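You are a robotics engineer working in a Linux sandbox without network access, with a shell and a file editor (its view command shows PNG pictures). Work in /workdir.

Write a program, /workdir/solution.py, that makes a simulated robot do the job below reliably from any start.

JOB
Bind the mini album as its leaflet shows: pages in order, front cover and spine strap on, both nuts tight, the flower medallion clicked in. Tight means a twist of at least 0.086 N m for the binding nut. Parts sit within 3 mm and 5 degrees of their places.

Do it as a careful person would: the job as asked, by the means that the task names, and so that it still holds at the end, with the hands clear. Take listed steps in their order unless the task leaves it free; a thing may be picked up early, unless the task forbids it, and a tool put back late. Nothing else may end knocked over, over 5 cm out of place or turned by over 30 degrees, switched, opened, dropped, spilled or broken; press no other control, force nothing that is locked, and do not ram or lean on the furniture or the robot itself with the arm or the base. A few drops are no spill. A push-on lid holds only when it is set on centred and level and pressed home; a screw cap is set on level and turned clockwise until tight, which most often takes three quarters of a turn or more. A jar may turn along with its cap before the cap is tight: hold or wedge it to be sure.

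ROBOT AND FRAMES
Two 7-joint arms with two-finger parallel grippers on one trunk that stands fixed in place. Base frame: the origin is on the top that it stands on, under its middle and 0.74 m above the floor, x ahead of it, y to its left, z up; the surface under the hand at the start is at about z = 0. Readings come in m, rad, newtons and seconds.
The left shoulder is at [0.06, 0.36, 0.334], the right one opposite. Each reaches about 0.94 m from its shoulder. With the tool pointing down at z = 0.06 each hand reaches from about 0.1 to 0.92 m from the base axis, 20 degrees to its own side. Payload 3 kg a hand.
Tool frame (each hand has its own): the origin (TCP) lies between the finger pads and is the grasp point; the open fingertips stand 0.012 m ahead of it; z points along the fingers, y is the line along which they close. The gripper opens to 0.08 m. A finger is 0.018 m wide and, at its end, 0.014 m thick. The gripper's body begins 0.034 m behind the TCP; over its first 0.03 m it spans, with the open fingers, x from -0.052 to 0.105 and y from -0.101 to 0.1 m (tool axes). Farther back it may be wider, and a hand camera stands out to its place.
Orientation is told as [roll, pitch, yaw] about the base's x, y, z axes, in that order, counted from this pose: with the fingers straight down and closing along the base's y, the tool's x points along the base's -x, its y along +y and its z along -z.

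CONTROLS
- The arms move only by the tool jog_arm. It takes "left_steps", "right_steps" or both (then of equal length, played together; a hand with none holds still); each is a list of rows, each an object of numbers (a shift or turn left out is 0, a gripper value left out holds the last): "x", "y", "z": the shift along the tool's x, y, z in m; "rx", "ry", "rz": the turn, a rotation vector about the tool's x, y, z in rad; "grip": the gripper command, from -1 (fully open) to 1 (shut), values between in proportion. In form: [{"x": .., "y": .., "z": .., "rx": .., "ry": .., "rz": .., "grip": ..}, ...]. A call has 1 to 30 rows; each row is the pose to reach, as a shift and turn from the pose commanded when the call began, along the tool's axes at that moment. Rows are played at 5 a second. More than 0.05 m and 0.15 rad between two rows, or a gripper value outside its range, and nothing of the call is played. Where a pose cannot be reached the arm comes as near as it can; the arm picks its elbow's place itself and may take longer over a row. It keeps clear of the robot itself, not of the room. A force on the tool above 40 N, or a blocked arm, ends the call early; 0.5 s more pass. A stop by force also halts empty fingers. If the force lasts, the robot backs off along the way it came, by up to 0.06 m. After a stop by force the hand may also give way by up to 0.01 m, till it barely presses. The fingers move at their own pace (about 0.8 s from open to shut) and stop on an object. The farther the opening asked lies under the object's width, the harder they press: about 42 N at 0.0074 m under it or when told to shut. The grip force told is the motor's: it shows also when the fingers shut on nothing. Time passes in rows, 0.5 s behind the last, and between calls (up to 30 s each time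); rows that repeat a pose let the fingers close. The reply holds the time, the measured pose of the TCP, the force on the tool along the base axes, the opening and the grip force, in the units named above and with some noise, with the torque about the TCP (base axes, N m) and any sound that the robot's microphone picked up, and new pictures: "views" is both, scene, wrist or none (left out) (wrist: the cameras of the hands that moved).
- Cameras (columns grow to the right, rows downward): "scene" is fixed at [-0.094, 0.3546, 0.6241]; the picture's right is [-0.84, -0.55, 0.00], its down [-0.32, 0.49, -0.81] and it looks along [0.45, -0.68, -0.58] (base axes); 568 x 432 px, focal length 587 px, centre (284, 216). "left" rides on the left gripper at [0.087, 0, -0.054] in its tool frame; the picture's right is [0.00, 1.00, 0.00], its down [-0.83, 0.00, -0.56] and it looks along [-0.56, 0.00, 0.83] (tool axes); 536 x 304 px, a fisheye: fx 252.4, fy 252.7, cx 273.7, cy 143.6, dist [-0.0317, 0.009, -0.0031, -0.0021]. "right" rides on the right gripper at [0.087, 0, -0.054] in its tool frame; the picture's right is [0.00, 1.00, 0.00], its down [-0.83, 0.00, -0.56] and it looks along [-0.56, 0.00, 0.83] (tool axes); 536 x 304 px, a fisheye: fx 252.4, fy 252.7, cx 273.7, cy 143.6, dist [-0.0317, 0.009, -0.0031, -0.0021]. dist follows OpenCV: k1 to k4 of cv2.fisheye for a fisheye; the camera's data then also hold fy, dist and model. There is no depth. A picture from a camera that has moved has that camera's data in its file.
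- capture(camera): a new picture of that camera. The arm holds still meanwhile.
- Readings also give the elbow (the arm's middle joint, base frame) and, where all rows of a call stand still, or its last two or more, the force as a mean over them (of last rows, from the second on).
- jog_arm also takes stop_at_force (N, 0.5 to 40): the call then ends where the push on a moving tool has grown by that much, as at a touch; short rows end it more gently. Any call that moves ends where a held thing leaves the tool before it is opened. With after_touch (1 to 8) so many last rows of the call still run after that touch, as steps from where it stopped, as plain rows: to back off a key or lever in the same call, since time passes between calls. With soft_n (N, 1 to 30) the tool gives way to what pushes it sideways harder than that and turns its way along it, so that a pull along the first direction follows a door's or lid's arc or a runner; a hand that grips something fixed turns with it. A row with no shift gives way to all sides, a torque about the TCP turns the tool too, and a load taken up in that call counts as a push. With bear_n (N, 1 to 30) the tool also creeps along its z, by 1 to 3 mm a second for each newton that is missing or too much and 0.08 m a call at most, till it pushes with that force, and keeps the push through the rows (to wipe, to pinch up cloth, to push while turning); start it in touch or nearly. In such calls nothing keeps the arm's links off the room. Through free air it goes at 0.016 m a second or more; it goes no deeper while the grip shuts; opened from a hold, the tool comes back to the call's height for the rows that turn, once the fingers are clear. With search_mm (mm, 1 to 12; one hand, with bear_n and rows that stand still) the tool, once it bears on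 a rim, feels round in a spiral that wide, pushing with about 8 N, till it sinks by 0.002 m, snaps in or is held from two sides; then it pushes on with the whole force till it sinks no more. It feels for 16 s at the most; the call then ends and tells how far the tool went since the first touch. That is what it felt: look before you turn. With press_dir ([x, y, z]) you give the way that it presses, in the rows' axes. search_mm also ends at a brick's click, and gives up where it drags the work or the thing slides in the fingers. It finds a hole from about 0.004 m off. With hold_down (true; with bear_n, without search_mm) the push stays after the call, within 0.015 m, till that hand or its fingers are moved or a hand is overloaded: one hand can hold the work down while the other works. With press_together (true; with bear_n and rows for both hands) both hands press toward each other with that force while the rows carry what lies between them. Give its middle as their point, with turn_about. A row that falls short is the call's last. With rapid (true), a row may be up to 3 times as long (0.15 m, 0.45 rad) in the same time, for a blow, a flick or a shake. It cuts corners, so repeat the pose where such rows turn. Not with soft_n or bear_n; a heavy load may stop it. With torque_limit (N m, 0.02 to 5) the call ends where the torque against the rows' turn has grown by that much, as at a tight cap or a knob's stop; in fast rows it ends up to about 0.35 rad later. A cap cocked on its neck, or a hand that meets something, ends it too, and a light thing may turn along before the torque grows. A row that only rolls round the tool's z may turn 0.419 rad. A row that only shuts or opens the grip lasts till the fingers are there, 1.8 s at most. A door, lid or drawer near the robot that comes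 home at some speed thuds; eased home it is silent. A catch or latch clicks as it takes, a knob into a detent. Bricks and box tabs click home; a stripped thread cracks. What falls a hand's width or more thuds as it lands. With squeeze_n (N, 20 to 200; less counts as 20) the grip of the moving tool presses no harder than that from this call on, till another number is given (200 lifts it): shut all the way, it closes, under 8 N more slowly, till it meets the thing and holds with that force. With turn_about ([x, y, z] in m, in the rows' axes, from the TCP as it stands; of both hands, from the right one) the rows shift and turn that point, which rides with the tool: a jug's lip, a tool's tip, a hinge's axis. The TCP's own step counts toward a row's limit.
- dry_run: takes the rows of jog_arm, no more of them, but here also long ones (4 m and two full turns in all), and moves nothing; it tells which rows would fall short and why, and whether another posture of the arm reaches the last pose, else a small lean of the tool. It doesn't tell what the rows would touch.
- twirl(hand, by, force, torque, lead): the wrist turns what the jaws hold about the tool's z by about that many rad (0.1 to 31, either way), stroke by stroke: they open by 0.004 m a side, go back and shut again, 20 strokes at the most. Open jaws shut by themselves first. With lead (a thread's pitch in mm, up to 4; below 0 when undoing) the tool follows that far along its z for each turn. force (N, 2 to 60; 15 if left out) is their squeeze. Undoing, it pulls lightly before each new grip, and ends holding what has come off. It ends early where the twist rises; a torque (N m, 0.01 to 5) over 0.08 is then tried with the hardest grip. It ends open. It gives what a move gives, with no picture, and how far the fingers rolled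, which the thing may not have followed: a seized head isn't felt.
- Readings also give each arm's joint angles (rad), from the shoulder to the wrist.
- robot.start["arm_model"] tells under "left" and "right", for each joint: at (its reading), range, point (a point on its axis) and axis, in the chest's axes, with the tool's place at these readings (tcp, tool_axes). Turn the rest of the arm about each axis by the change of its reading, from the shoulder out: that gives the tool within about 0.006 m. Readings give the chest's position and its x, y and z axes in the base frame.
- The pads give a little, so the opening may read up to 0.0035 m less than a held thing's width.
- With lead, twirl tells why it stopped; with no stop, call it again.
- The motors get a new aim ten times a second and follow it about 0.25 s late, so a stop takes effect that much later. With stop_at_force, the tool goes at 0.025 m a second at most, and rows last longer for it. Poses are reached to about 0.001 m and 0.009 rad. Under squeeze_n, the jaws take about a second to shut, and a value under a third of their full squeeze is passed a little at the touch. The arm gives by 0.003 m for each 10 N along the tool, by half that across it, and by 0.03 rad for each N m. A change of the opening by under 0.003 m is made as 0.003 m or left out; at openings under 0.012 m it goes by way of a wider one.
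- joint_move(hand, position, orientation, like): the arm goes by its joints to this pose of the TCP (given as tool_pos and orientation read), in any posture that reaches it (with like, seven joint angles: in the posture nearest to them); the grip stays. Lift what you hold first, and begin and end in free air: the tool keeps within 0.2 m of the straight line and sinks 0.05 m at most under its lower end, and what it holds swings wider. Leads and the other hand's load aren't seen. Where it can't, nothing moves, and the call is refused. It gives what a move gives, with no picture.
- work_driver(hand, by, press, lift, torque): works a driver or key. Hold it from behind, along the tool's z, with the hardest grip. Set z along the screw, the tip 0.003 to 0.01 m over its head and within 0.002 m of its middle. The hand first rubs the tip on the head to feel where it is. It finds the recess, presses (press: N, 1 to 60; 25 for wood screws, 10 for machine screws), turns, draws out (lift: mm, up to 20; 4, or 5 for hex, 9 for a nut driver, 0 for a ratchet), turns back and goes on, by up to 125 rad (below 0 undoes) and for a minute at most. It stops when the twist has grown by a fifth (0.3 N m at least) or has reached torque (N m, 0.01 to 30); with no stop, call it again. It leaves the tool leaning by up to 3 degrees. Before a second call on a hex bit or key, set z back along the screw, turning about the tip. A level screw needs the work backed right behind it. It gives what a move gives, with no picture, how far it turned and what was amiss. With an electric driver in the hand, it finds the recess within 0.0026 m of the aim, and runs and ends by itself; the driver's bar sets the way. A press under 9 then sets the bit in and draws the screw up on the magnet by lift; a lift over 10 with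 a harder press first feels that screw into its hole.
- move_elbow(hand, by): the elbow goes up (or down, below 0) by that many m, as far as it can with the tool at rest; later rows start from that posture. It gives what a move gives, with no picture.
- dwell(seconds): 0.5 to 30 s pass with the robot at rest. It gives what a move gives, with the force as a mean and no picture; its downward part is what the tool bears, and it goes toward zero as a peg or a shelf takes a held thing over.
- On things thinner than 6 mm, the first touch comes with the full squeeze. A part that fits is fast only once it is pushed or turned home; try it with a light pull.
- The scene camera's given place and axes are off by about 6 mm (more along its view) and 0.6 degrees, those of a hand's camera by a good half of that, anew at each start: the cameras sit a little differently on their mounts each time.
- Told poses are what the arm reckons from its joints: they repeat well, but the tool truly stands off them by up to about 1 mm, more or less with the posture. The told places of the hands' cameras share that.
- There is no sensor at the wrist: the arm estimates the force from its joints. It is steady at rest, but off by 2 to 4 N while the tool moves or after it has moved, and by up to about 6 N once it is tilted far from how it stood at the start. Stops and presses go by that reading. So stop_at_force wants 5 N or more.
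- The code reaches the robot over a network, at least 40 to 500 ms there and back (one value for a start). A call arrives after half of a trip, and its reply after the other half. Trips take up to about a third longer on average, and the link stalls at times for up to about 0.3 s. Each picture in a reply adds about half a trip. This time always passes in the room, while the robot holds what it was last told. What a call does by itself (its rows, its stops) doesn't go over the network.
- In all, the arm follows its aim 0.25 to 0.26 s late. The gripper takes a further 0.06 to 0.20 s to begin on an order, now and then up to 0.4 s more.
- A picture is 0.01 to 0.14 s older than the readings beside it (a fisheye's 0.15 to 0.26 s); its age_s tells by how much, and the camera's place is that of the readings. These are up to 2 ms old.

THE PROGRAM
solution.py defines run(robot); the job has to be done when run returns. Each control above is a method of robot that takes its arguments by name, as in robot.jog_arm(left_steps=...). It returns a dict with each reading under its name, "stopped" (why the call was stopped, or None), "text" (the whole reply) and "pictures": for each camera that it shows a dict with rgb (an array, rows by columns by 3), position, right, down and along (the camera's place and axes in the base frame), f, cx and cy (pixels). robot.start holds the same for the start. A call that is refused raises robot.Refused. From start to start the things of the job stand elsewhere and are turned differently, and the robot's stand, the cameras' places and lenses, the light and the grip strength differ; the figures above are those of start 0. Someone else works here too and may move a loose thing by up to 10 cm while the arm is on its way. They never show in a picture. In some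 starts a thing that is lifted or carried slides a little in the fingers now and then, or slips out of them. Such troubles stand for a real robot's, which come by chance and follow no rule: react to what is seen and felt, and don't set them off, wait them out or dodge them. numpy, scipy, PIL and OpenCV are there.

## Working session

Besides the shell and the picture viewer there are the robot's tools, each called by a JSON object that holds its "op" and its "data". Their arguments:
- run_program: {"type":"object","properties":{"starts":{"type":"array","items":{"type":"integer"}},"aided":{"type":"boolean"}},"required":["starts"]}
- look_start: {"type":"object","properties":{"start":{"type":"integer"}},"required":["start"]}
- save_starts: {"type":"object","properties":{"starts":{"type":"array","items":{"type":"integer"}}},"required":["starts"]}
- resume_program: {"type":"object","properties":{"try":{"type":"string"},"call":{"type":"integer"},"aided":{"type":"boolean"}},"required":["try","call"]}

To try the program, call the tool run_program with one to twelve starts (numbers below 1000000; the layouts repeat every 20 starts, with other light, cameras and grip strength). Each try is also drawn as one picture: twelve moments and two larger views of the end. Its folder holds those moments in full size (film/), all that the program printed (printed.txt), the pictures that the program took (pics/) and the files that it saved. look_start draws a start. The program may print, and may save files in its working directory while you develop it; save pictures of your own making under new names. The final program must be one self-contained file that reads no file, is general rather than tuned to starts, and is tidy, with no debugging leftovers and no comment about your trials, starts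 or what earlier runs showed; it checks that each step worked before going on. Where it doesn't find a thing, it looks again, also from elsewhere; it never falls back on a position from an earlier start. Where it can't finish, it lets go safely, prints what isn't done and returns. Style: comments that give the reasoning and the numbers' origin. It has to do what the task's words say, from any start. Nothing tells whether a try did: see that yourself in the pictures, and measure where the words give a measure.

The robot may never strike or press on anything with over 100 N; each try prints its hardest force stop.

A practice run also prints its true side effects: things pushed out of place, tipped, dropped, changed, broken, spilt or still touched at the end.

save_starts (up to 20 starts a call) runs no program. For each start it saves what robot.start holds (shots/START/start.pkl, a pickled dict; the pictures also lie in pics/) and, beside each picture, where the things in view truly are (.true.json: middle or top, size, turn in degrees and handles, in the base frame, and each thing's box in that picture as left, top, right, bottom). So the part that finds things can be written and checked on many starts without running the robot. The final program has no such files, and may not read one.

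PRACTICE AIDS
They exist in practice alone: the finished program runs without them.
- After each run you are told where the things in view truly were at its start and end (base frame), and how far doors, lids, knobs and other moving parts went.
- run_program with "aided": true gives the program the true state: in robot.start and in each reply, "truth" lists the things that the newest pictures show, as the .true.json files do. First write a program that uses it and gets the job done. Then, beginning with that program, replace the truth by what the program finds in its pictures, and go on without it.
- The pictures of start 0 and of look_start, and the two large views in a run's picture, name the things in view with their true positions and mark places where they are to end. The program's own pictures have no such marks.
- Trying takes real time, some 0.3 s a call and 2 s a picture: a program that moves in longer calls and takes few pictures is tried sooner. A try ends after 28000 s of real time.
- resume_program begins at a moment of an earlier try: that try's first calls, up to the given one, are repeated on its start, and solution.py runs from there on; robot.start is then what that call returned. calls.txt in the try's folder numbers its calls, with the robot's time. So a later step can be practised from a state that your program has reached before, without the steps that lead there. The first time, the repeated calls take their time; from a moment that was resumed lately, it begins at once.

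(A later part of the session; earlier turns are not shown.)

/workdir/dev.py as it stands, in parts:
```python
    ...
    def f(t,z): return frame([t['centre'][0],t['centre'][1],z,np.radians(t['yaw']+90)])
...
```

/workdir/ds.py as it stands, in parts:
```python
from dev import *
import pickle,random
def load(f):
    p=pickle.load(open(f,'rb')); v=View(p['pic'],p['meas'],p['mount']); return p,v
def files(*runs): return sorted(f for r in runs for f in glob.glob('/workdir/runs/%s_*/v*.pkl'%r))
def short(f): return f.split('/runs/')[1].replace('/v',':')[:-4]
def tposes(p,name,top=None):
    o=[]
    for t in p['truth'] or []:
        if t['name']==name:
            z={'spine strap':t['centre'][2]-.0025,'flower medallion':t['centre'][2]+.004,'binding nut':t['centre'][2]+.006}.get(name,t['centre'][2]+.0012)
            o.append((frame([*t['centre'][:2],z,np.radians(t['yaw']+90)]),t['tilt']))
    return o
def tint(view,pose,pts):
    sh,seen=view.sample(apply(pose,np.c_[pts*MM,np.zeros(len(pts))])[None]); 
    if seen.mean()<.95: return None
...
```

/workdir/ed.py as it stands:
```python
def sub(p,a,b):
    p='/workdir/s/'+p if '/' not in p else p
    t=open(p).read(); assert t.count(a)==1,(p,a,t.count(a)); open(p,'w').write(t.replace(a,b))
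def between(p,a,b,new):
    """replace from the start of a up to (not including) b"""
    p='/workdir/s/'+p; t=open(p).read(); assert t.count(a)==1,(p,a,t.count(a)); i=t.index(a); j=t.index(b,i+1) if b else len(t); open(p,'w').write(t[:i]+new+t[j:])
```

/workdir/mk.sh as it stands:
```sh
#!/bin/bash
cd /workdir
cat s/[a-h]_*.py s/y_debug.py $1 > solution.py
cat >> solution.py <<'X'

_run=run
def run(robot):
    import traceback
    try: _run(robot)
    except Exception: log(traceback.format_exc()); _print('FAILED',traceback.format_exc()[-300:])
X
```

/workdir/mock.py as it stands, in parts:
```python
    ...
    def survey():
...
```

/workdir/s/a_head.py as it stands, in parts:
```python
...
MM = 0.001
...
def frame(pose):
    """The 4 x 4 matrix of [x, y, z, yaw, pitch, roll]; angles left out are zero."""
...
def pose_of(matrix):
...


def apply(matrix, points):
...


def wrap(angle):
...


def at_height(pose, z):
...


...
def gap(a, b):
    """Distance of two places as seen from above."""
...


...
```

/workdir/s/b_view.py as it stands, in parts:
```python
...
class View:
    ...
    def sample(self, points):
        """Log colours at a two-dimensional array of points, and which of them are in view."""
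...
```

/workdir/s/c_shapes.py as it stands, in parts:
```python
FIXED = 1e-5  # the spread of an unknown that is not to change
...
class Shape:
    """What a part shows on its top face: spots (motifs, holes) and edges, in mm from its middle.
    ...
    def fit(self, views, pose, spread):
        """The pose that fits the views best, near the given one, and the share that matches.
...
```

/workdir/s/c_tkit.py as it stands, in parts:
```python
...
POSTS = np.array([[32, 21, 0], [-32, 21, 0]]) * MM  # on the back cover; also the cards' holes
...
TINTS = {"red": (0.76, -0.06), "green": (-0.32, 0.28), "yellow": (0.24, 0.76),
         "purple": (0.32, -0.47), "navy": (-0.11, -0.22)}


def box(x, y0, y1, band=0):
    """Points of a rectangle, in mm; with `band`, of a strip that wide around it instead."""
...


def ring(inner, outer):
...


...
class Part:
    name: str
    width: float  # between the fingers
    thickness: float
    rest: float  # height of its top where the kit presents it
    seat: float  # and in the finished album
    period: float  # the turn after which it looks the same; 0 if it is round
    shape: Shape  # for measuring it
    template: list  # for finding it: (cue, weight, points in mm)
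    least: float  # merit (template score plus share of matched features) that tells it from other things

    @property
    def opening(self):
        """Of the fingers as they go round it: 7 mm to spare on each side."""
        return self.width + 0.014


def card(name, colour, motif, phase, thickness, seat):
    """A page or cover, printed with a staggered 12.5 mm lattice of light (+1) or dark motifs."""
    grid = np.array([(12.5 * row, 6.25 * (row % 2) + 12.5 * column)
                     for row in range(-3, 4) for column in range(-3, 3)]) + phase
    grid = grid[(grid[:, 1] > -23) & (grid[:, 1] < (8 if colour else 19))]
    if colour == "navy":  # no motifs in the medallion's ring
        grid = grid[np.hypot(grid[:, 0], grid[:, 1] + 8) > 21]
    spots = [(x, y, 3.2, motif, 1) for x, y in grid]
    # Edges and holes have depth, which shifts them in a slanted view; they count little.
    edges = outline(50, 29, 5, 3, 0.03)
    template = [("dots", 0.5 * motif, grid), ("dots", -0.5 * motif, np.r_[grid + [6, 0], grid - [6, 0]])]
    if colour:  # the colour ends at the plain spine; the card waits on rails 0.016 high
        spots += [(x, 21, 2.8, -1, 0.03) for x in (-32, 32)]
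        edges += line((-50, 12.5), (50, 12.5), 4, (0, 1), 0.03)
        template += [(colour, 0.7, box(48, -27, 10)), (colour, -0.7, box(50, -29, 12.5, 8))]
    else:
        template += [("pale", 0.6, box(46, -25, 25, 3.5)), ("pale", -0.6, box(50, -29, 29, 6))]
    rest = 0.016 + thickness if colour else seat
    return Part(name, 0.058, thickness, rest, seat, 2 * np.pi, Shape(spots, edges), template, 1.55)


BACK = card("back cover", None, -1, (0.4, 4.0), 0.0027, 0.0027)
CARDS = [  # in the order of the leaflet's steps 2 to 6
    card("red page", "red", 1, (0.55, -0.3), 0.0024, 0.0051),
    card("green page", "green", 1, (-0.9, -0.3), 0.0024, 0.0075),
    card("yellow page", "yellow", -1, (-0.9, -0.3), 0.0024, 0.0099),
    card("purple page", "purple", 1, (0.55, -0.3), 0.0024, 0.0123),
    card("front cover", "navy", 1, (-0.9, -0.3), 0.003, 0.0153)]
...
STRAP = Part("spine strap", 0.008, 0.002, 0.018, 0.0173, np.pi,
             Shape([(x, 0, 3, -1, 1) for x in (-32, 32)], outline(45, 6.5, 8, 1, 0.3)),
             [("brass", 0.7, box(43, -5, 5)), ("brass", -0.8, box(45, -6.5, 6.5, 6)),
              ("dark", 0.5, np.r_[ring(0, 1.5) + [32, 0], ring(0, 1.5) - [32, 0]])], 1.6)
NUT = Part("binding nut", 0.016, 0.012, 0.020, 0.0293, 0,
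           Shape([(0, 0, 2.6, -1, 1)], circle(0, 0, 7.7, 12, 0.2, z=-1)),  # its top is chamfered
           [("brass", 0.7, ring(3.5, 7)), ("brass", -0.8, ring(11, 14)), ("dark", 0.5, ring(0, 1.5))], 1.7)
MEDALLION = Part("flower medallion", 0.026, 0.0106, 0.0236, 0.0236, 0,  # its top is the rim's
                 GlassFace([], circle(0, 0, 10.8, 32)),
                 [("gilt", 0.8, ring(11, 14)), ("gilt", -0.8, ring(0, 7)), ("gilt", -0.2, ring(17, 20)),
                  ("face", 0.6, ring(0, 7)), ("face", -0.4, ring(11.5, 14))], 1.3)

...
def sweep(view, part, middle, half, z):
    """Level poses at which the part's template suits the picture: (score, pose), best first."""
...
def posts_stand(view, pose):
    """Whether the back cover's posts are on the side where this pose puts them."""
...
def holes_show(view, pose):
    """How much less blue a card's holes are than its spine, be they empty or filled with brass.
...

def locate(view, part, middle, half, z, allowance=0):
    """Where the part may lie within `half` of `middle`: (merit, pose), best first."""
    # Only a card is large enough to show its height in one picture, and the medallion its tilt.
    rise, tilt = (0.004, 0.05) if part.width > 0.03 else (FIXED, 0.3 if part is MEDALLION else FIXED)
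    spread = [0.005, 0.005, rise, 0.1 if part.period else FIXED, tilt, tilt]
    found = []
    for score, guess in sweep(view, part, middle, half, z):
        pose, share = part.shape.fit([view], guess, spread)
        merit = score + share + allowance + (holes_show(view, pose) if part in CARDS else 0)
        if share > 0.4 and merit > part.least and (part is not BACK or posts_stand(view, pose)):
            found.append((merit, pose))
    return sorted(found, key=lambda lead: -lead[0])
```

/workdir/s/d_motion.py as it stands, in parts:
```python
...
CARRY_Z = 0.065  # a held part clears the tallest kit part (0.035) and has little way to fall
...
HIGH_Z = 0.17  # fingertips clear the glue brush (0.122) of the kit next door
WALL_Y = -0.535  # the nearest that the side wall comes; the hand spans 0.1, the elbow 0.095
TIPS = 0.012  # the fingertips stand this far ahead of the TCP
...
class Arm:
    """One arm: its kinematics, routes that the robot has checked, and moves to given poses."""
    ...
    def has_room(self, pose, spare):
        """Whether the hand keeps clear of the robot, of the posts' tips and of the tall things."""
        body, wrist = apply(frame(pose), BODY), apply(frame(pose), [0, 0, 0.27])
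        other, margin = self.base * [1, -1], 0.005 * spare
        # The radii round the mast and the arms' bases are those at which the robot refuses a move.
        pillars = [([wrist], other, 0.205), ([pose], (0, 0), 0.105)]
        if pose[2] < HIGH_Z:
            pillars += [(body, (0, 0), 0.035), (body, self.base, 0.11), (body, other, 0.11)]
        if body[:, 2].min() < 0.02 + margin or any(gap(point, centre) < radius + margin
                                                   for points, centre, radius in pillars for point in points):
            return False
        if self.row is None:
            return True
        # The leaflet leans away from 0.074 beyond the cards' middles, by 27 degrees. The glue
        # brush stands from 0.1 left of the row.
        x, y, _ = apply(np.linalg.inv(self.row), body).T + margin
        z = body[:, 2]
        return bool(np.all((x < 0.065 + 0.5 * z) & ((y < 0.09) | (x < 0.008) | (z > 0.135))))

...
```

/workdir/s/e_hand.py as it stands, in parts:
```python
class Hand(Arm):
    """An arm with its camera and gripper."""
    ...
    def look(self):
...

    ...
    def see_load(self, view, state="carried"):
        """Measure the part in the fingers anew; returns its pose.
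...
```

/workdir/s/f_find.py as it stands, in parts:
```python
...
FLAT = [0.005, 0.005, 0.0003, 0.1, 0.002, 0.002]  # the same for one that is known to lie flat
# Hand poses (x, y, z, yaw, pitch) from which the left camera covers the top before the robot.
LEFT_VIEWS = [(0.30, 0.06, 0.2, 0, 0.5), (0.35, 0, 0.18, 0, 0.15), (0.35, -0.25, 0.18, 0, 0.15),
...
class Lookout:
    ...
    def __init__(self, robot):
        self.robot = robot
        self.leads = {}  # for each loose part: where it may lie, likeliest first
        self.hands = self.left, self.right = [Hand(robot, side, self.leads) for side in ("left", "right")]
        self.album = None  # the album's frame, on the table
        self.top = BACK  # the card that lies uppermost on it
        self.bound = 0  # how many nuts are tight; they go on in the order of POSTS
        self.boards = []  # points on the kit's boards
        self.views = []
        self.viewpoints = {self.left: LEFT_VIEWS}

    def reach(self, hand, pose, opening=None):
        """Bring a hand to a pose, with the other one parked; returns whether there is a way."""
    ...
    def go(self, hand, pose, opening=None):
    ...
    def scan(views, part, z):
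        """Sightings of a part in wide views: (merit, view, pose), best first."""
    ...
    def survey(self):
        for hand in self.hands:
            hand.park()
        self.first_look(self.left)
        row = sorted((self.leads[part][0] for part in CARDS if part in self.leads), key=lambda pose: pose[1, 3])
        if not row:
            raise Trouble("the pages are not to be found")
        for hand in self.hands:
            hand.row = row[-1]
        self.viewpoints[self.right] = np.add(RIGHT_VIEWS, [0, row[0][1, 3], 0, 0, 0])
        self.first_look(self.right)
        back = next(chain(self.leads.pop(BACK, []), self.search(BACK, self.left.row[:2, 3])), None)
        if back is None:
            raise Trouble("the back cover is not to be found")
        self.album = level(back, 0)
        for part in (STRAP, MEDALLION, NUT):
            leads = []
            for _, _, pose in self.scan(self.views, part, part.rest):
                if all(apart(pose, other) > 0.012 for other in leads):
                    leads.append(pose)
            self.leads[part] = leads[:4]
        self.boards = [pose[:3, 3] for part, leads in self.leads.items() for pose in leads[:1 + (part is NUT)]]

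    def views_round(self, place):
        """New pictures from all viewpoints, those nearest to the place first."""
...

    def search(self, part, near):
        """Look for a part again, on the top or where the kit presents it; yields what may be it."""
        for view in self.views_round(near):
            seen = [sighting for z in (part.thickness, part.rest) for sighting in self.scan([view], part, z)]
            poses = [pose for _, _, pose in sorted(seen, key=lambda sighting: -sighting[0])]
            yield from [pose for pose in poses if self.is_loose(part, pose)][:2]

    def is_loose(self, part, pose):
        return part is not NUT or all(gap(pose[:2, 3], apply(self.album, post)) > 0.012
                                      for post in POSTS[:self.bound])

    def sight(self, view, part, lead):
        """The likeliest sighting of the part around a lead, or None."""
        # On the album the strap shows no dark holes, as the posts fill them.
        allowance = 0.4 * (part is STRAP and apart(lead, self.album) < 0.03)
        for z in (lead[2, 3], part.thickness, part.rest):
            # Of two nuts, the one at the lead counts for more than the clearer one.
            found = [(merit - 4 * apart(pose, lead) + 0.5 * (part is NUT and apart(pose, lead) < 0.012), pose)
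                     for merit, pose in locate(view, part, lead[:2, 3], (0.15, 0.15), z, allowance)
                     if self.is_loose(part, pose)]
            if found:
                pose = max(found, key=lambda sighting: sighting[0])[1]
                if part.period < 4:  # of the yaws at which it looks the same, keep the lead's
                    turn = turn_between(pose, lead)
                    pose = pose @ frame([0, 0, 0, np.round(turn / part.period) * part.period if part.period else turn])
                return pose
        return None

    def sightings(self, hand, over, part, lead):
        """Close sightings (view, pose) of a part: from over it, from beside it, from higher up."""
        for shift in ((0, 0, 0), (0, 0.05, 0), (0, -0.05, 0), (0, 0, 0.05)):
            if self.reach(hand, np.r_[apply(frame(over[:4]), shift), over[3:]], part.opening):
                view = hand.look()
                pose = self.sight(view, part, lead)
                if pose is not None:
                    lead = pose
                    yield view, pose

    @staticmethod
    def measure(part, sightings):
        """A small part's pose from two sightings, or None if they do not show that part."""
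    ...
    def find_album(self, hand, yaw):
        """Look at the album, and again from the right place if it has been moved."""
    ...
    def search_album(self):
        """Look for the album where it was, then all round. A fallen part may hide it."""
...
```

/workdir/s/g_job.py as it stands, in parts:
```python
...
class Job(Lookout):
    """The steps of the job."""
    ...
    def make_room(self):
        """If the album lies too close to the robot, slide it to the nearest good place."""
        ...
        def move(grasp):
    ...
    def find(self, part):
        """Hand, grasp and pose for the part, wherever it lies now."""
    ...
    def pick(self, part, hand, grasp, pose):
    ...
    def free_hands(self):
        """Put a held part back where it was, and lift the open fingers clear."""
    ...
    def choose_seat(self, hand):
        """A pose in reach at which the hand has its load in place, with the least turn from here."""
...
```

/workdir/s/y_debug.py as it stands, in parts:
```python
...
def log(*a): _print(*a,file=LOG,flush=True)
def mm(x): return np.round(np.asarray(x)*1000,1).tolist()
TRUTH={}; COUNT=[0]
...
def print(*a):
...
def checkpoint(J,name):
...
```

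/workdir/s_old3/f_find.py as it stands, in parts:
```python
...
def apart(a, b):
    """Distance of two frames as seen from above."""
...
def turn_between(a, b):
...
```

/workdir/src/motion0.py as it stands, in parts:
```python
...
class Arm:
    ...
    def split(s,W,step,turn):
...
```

```bash
cd /workdir && cp -r s s_old6 && cat > e1.py <<'X'
from ed import *
sub('c_tkit.py','''         "purple": (0.32, -0.47), "navy": (-0.11, -0.22)}
''','''         "purple": (0.32, -0.47), "navy": (-0.11, -0.22)}
CREAM, BRASS, FLOWERS = (0.08, 0.14), (0.26, 0.69), (0.14, 0.03)
''')
sub('c_tkit.py','''    least: float  # merit (template score plus share of matched features) that tells it from other things
''','''    least: float  # merit (template score plus share of matched features) that tells it from other things
    tint: tuple  # the median colour of the template's field
    field: np.ndarray
''')
sub('c_tkit.py','''    return Part(name, 0.058, thickness, rest, seat, 2 * np.pi, Shape(spots, edges), template, 1.55)
''','''    return Part(name, 0.058, thickness, rest, seat, 2 * np.pi, Shape(spots, edges), template, 1.55,
                TINTS.get(colour, CREAM), box(46, -25, 8))
''')
sub('c_tkit.py','''ring(0, 1.5) - [32, 0]])], 1.6)''','''ring(0, 1.5) - [32, 0]])], 1.6,
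             BRASS, box(43, -5, 5))''')
sub('c_tkit.py','''("dark", 0.5, ring(0, 1.5))], 1.7)''','''("dark", 0.5, ring(0, 1.5))], 1.7,
           BRASS, ring(3.5, 7))''')
sub('c_tkit.py','''("face", -0.4, ring(11.5, 14))], 1.3)''','''("face", -0.4, ring(11.5, 14))], 1.3,
                 FLOWERS, ring(0, 7))''')
between('c_tkit.py','def locate(',None,'''def has_colour(view, part, pose):
    """Whether what lies at this pose has the part's own colour.

    The cards and brass differ by 0.4 or more from what they could be mistaken for, the medallion's
    face by 0.09 from a gilt disc of the kit next door. From afar brass often mirrors a lamp.
    """
    if part.tint is BRASS and view.hand[2, 3] > 0.15:
        return True
    shades, seen = view.sample(apply(pose, np.pad(part.field * MM, [(0, 0), (0, 1)]))[None])
    tolerance = 0.06 if part is MEDALLION else 0.3
    return seen.any() and gap(np.median(-np.diff(shades[seen]), axis=0), part.tint) < tolerance


def locate(view, part, middle, half, z, allowance=0):
    """Where the part may lie within `half` of `middle`: (merit, pose), best first."""
    # Only a long part shows its height in one picture. The medallion's disc shows its tilt.
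    rise, tilt = (0.004, 0.05) if part.period else (FIXED, 0.3 if part is MEDALLION else FIXED)
    spread = [0.005, 0.005, rise, 0.1 if part.period else FIXED, tilt, FIXED if part is STRAP else tilt]
    found = []
    for score, guess in sweep(view, part, middle, half, z):
        pose, share = part.shape.fit([view], guess, spread)
        merit = score + share + allowance + (holes_show(view, pose) if part in CARDS else 0)
        if (share > 0.4 and merit > part.least and has_colour(view, part, pose)
                and (part is not BACK or posts_stand(view, pose))):
            found.append((merit, pose))
    return sorted(found, key=lambda lead: -lead[0])
''')
sub('d_motion.py','''        # The leaflet leans away from 0.074 beyond the cards' middles, by 27 degrees. The glue
        # brush stands from 0.1 left of the row.
''','''        # The leaflet leans away from 0.074 beyond the cards' middles, by 27 degrees. The glue
        # brush stands 0.135 or more left of the row, and from 0.01 before its middle line on.
''')
sub('d_motion.py','''        return bool(np.all((x < 0.065 + 0.5 * z) & ((y < 0.09) | (x < 0.008) | (z > 0.135))))''',
'''        return bool(np.all((x < 0.065 + 0.5 * z) & ((y < NEXT_KIT) | (x < -0.025) | (z > 0.135))))''')
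sub('d_motion.py','''WALL_Y =''','''NEXT_KIT = 0.118  # that kit begins this far left of the leftmost card's middle
WALL_Y =''')
sub('f_find.py','''# Hand poses (x, y, z, yaw, pitch) from which the left''','''FLOORS = (0, 0.008, 0.016, 0.024)  # what a part may lie on: the top, a board, the rails, the posts
# Hand poses (x, y, z, yaw, pitch) from which the left''')
sub('f_find.py','''                if all(apart(pose, other) > 0.012 for other in leads):''','''                if self.is_loose(part, pose) and all(apart(pose, other) > 0.012 for other in leads):''')
between('f_find.py','    def search(self, part, near):','    def sightings(','''    def search(self, part, near):
        """Look for a part again, on anything that it may lie on; yields what may be it."""
        for view in self.views_round(near):
            seen = [sighting for floor in FLOORS[:3] for sighting in self.scan([view], part, floor + part.thickness)]
            yield from self.distinct(part, sorted(seen, key=lambda sighting: -sighting[0]))[:2]

    def distinct(self, part, sightings):
        """The poses of those sightings that may be the loose part, one for each place."""
        poses = []
        for _, _, pose in sightings:
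            if self.is_loose(part, pose) and all(apart(pose, other) > 0.012 for other in poses):
                poses.append(pose)
        return poses

    def is_loose(self, part, pose):
        """Whether a sighting is neither in the kit next door nor a nut that is tight already."""
        if part is not STRAP and (np.linalg.inv(self.left.row) @ pose)[1, 3] > NEXT_KIT:
            return False
        return part is not NUT or all(gap(pose[:2, 3], apply(self.album, post)) > 0.012
                                      for post in POSTS[:self.bound])

    def sight(self, view, part, lead):
        """The likeliest sighting of the part around a lead, or None."""
        # On the album the strap shows no dark holes, as the posts fill them.
        allowance = 0.4 * (part is STRAP and apart(lead, self.album) < 0.03)
        found = []
        for z in (lead[2, 3], *np.add(FLOORS, part.thickness)):
            # Of two nuts, the one at the lead counts for more than the clearer one.
            found += [(merit - 4 * apart(pose, lead) + 0.5 * (part is NUT and apart(pose, lead) < 0.012), pose)
                      for merit, pose in locate(view, part, lead[:2, 3], (0.15, 0.15), z, allowance)
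                      if self.is_loose(part, pose)]
            if any(apart(pose, lead) < 0.005 and abs(pose[2, 3] - z) < 0.003 for _, pose in found):
                break
        if not found:
            return None
        pose = max(found, key=lambda sighting: sighting[0])[1]
        if part.period < 4:  # of the yaws at which it looks the same, keep the lead's
            turn = turn_between(pose, lead)
            pose = pose @ frame([0, 0, 0, np.round(turn / part.period) * part.period if part.period else turn])
        return pose

''')
between('f_find.py','''            leads = []
''','''        self.boards =''','''            self.leads[part] = self.distinct(part, self.scan(self.views, part, part.rest))[:4]
''')
X
python e1.py && cat > t42.py <<'X'
# sight() against truth on saved close pictures
from ds import *
class L(Lookout):
    def __init__(s): s.bound=0; s.left=type('H',(),dict(row=frame([0,9,0])))
def test(f,part,name,lead,alb=None):
    p,v=load('/workdir/runs/'+f.replace(':','/v')+'.pkl'); l=L(); l.album=frame(alb or [0,0,0])
    t=time.time(); r=l.sight(v,part,frame(lead)); print(f,part.name,r is not None and np.round(pose_of(r)*1000,1),[(t['centre'],round(wrap(np.radians(t['yaw']+90)),2),t['tilt']) for t in p['truth'] if t['name']==name][:1],'%.1f'%(time.time()-t))
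import time
for v in (59,60,61,62,63,64,65,72,73): test('047_start119:%03d'%v,STRAP,'spine strap',[.164,.026,.002,.06])
for v in (76,77): test('047_start119:%03d'%v,STRAP,'spine strap',[.155,-.058,.0173,.17],[.159,-.078,0,.17])
for v in (22,23,27): test('047_start111:%03d'%v,CARDS[1],'',[.247,.008,.0024,-.42])
for v in (227,228,231,232): test('047_start119:%03d'%v,MEDALLION,'',[.28,.22,.0236,0])
X
python t42.py
```

```text
047_start119:059 spine strap [ 165.6   48.5   10.4 -163.2    1.2   -0. ] [([0.166, 0.049, 0.013], np.float64(-0.16), 0)] 3.2
047_start119:060 spine strap [ 166.2   48.4    9.2 -158.3  -12.5    0. ] [([0.166, 0.049, 0.013], np.float64(-0.16), 0)] 3.2
047_start119:061 spine strap [ 165.2   47.8   10.8 -153.7   10.2    0. ] [([0.166, 0.049, 0.013], np.float64(-0.16), 0)] 3.2
047_start119:062 spine strap [ 166.1   48.3    9.9 -162.9  -13.6   -0. ] [([0.166, 0.049, 0.013], np.float64(-0.16), 0)] 3.2
047_start119:063 spine strap [ 165.6   48.6   10.1 -157.5   -7.5    0. ] [([0.166, 0.049, 0.013], np.float64(-0.16), 0)] 3.2
047_start119:064 spine strap [ 164.5   47.8   11.5 -154.2   16.     0. ] [([0.166, 0.049, 0.013], np.float64(-0.16), 0)] 3.3
047_start119:065 spine strap [ 165.6   48.4   10.2 -162.6    0.8    0. ] [([0.166, 0.049, 0.013], np.float64(-0.16), 0)] 3.3
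047_start119:072 spine strap [ 166.5   48.2    9.  -154.   -15.8    0. ] [([0.166, 0.049, 0.013], np.float64(-0.16), 0)] 3.4
047_start119:073 spine strap [ 166.6   48.3    8.8 -158.   -21.5    0. ] [([0.166, 0.049, 0.013], np.float64(-0.16), 0)] 3.4
047_start119:076 spine strap [ 165.5   48.    10.4 -169.4   -8.9   -0. ] [([0.166, 0.049, 0.013], np.float64(-0.16), 0)] 3.4
047_start119:077 spine strap False [([0.166, 0.049, 0.013], np.float64(-0.16), 0)] 3.3
047_start111:022 green page [ 271.7   20.9   16.2 -281.5 -107.     7.9] [] 1.9
047_start111:023 green page [ 271.4   20.6   16.4 -281.7 -107.1    8.9] [] 1.9
047_start111:027 green page [ 271.2   20.5   16.8 -279.9 -105.6    8.4] [] 2.0
047_start119:227 flower medallion False [] 0.3
047_start119:228 flower medallion False [] 0.3
047_start119:231 flower medallion False [] 0.3
047_start119:232 flower medallion False [] 0.3
```

```bash
cd /workdir && grep -h -B3 "slipped out" runs/0{38,40,44,45,47}_*/log.txt | grep -E "JOG False|slipped|see_load" | sed -E 's/the held thing left the tool[^[]*//; s/share.*//; s/held \[[^]]*\]//; s/\] \[[^]]*\] \[\]$/]/; s/PRINT A step did not work out: the//' | cut -c1-170
```

```text
see_load red page  at [307.6, -294.9, 18.4, -4.5, -1.5, 0.9] 
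  JOG False row 11 (left hand): [188.1, 5.8, 65.0, -63.1, 0.0, 0.0] [204.6, -38.3, 64.9, -45.0, -2.0, 0.0]
 red page has slipped out of the fingers
see_load red page  at [378.4, -327.2, 18.5, 45.0, 0.6, -1.3] 
  JOG False row 12 (left hand): [247.7, 13.7, 65.0, 129.2, 0.0, 0.0] [250.2, 6.5, 65.2, 124.0, 0.0, -3.0]
 red page has slipped out of the fingers
see_load purple page  at [386.1, -26.8, 18.8, -26.9, -1.2, -2.3] 
  JOG False row 4 (right hand): [382.3, -27.2, 39.3, -26.0, 298.0, -0.0] [382.3, -27.6, 39.6, -28.0, 300.0, -2.0]
 purple page has slipped out of the fingers
see_load purple page  at [150.2, -53.6, 56.1, 1281.1, -271.0, -4.7] 
  JOG False row 6 (right hand): [228.8, -110.6, 65.0, 1289.8, 269.0, 10.2] [218.4, -104.5, 65.5, 1292.0, 269.0, 7.0]
 purple page has slipped out of the fingers
see_load yellow page  at [379.7, -153.3, 18.6, 24.6, 1.2, -1.7] 
  JOG False row 8 (left hand): [187.5, -162.2, 65.0, -2830.3, 0.0, 0.0] [264.8, -158.7, 65.1, -474.0, 3.0, 3.0]
 yellow page has slipped out of the fingers
see_load spine strap  at [244.1, -136.8, 17.3, 466.0, -0.0, -0.0] 
  JOG False row 4 (left hand): [243.2, -137.5, 42.3, 470.2, 4.0, -3.0] [243.5, -137.8, 42.3, 466.0, 1.0, -3.0]
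 spine strap has slipped out of the fingers
see_load binding nut  at [222.4, -506.2, 42.8, -5.0, -0.0, 0.0] 
  JOG False row 5 (right hand): [297.2, -574.7, 105.0, -8.0, 0.0, 0.0] [295.8, -572.8, 104.4, -9.0, 9.0, 3.0]
 binding nut has slipped out of the fingers
see_load binding nut  at [149.8, -233.5, 19.9, -1574.0, -0.0, -0.0] 
  JOG False row 4 (left hand): [149.3, -233.5, 38.7, -1572.2, -248.0, 1.0] [149.4, -233.1, 39.0, -1574.0, -251.0, 0.0]
 binding nut has slipped out of the fingers
see_load binding nut  at [133.1, -203.7, 19.8, -1044.0, -0.0, -0.0] 
  JOG False row 3 (left hand): [253.2, -98.8, 65.0, -926.6, 0.0, 0.0] [168.1, -172.6, 65.1, -972.0, -101.0, 0.0]
 binding nut has slipped out of the fingers
see_load yellow page  at [230.1, -104.9, 21.9, 1282.6, -9.1, -2.9] 
  JOG False row 4 (right hand): [229.2, -109.4, 23.1, 1277.9, 304.3, -2.7] [229.0, -109.6, 26.9, 1281.0, 302.0, -2.0]
 yellow page has slipped out of the fingers
see_load green page  at [367.8, 83.3, 18.1, -25.2, -2.2, -1.7] 
  JOG False row 6 (left hand): [243.4, 5.7, 65.0, -444.8, 0.0, 0.0] [247.8, 8.4, 65.0, -415.0, 2.0, 0.0]
 green page has slipped out of the fingers
see_load purple page  at [167.0, 11.7, 57.4, 163.6, -0.1, -7.8] 
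  JOG False row 3 (left hand): [155.5, -82.3, 49.8, 166.9, 4.1, 4.8] [155.0, -82.2, 49.9, 162.0, 11.0, 5.0]
 purple page has slipped out of the fingers
see_load spine strap  at [170.0, 123.5, 17.2, -347.0, 0.0, -0.0] 
  JOG False row 6 (right hand): [163.1, 14.0, 65.0, 171.5, 0.0, 0.0] [164.3, 25.8, 65.1, 65.0, 0.0, 5.0]
 spine strap has slipped out of the fingers
see_load binding nut  at [122.5, -170.9, 19.7, -784.0, -0.0, -0.0] 
  JOG False row 7 (left hand): [171.9, -93.7, 65.0, -874.5, 0.0, 0.0] [171.8, -93.6, 64.9, -871.0, -2.0, -1.0]
 binding nut has slipped out of the fingers
see_load flower medallion  at [280.1, 221.5, 20.1, 10.1, 159.7, -11.6] 
 flower medallion has slipped out of the fingers
```

```bash
cd /workdir && cat > s/y_drop.txt <<'X'

# ---- practice only: let the load go at a random row of the carry
import random
DROP=[None]; RND=random.Random()
_jog=Arm.jog
def jog(self,poses,openings=(),**o):
    if self.load and DROP[0] is not None:
        if DROP[0]<len(poses):
            k=max(0,DROP[0]-1); DROP[0]=None; log('DROPPING',self.load.name,mm(poses[k]))
            ps=(list(poses)+[poses[-1]]*3)[:k+3]
            return _jog(self,ps,[None]*k+[self.load.opening],**o)
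        DROP[0]-=len(poses)-1
    return _jog(self,poses,openings,**o)
Arm.jog=jog
_lg=Hand.let_go
def lg(self,z):
    part=self.load; _lg(self,z)
    if DROP[0] is None and ARMED[0]:
        ARMED[0]=False; self.look()
        log('LANDED',part.name,[(mm(t['centre']),t['yaw'],t['tilt'],mm(t['foot_top_z'])) for n in TRUTH for t in TRUTH[n] if n.split()[-1]==part.name.split()[-1] and 'back' not in n and (part in (STRAP,MEDALLION) or gap(t['centre'],self.pose)<.08)])
Hand.let_go=lg
ARMED=[False]
def arm(J,hand,part):
    d=gap(hand.pose,J.album[:2,3]); DROP[0]=RND.randint(1,int(d/.04)+7); ARMED[0]=True
X
cat s/y_drop.txt > s/z_7.py; cat >> s/z_7.py <<'X'
def run(robot):
    RND.seed(repr(robot.start['left_tool_pos'])+repr(robot.start['pictures']['scene']['f'])+'a')
    J=Job(robot); J.survey(); J.make_room()
    other=J.leads[NUT].pop(1); il=J.is_loose
    J.is_loose=lambda p,x: il(p,x) and (p is not NUT or apart(x,other)>.012)
    for part,n in ((NUT,3),(MEDALLION,3),(STRAP,3)):
        home=None; fails=0; k=0
        while k<=n and fails<3:
            try:
                J.free_hands()
                if home is not None: J.search_album()
                hand,grasp,pose=J.find(part)
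                if home is None: home=pose
                J.pick(part,hand,grasp,pose)
                log('PICKED',part.name,k); fails=0; k+=1
                if k>1:
                    J.reach(hand,np.r_[home[:2,3],CARRY_Z,hand.pose[3:]])
                    hand.see_load(hand.look())
                if k>n:
                    J.free_hands(); break
                arm(J,hand,part)
                J.find_album(hand,J.choose_seat(hand)[3]); J.go(hand,at_height(J.choose_seat(hand),CARRY_Z))
                DROP[0]=0; hand.move(at_height(hand.pose,.05),step=.005)
            except (Trouble,robot.Refused) as t:
                log('PRINT',t); DROP[0]=None; fails+='slipped' not in str(t)
                if 'not to be found' in str(t): fails=3
        log('RESULT',part.name,'ok' if k>n else 'FAILED at %d'%k)
        checkpoint(J,part.name.split()[1])
    J.free_hands()
X
./mk.sh s/z_7.py && python -c "import solution"
```

```text
(no output)
```

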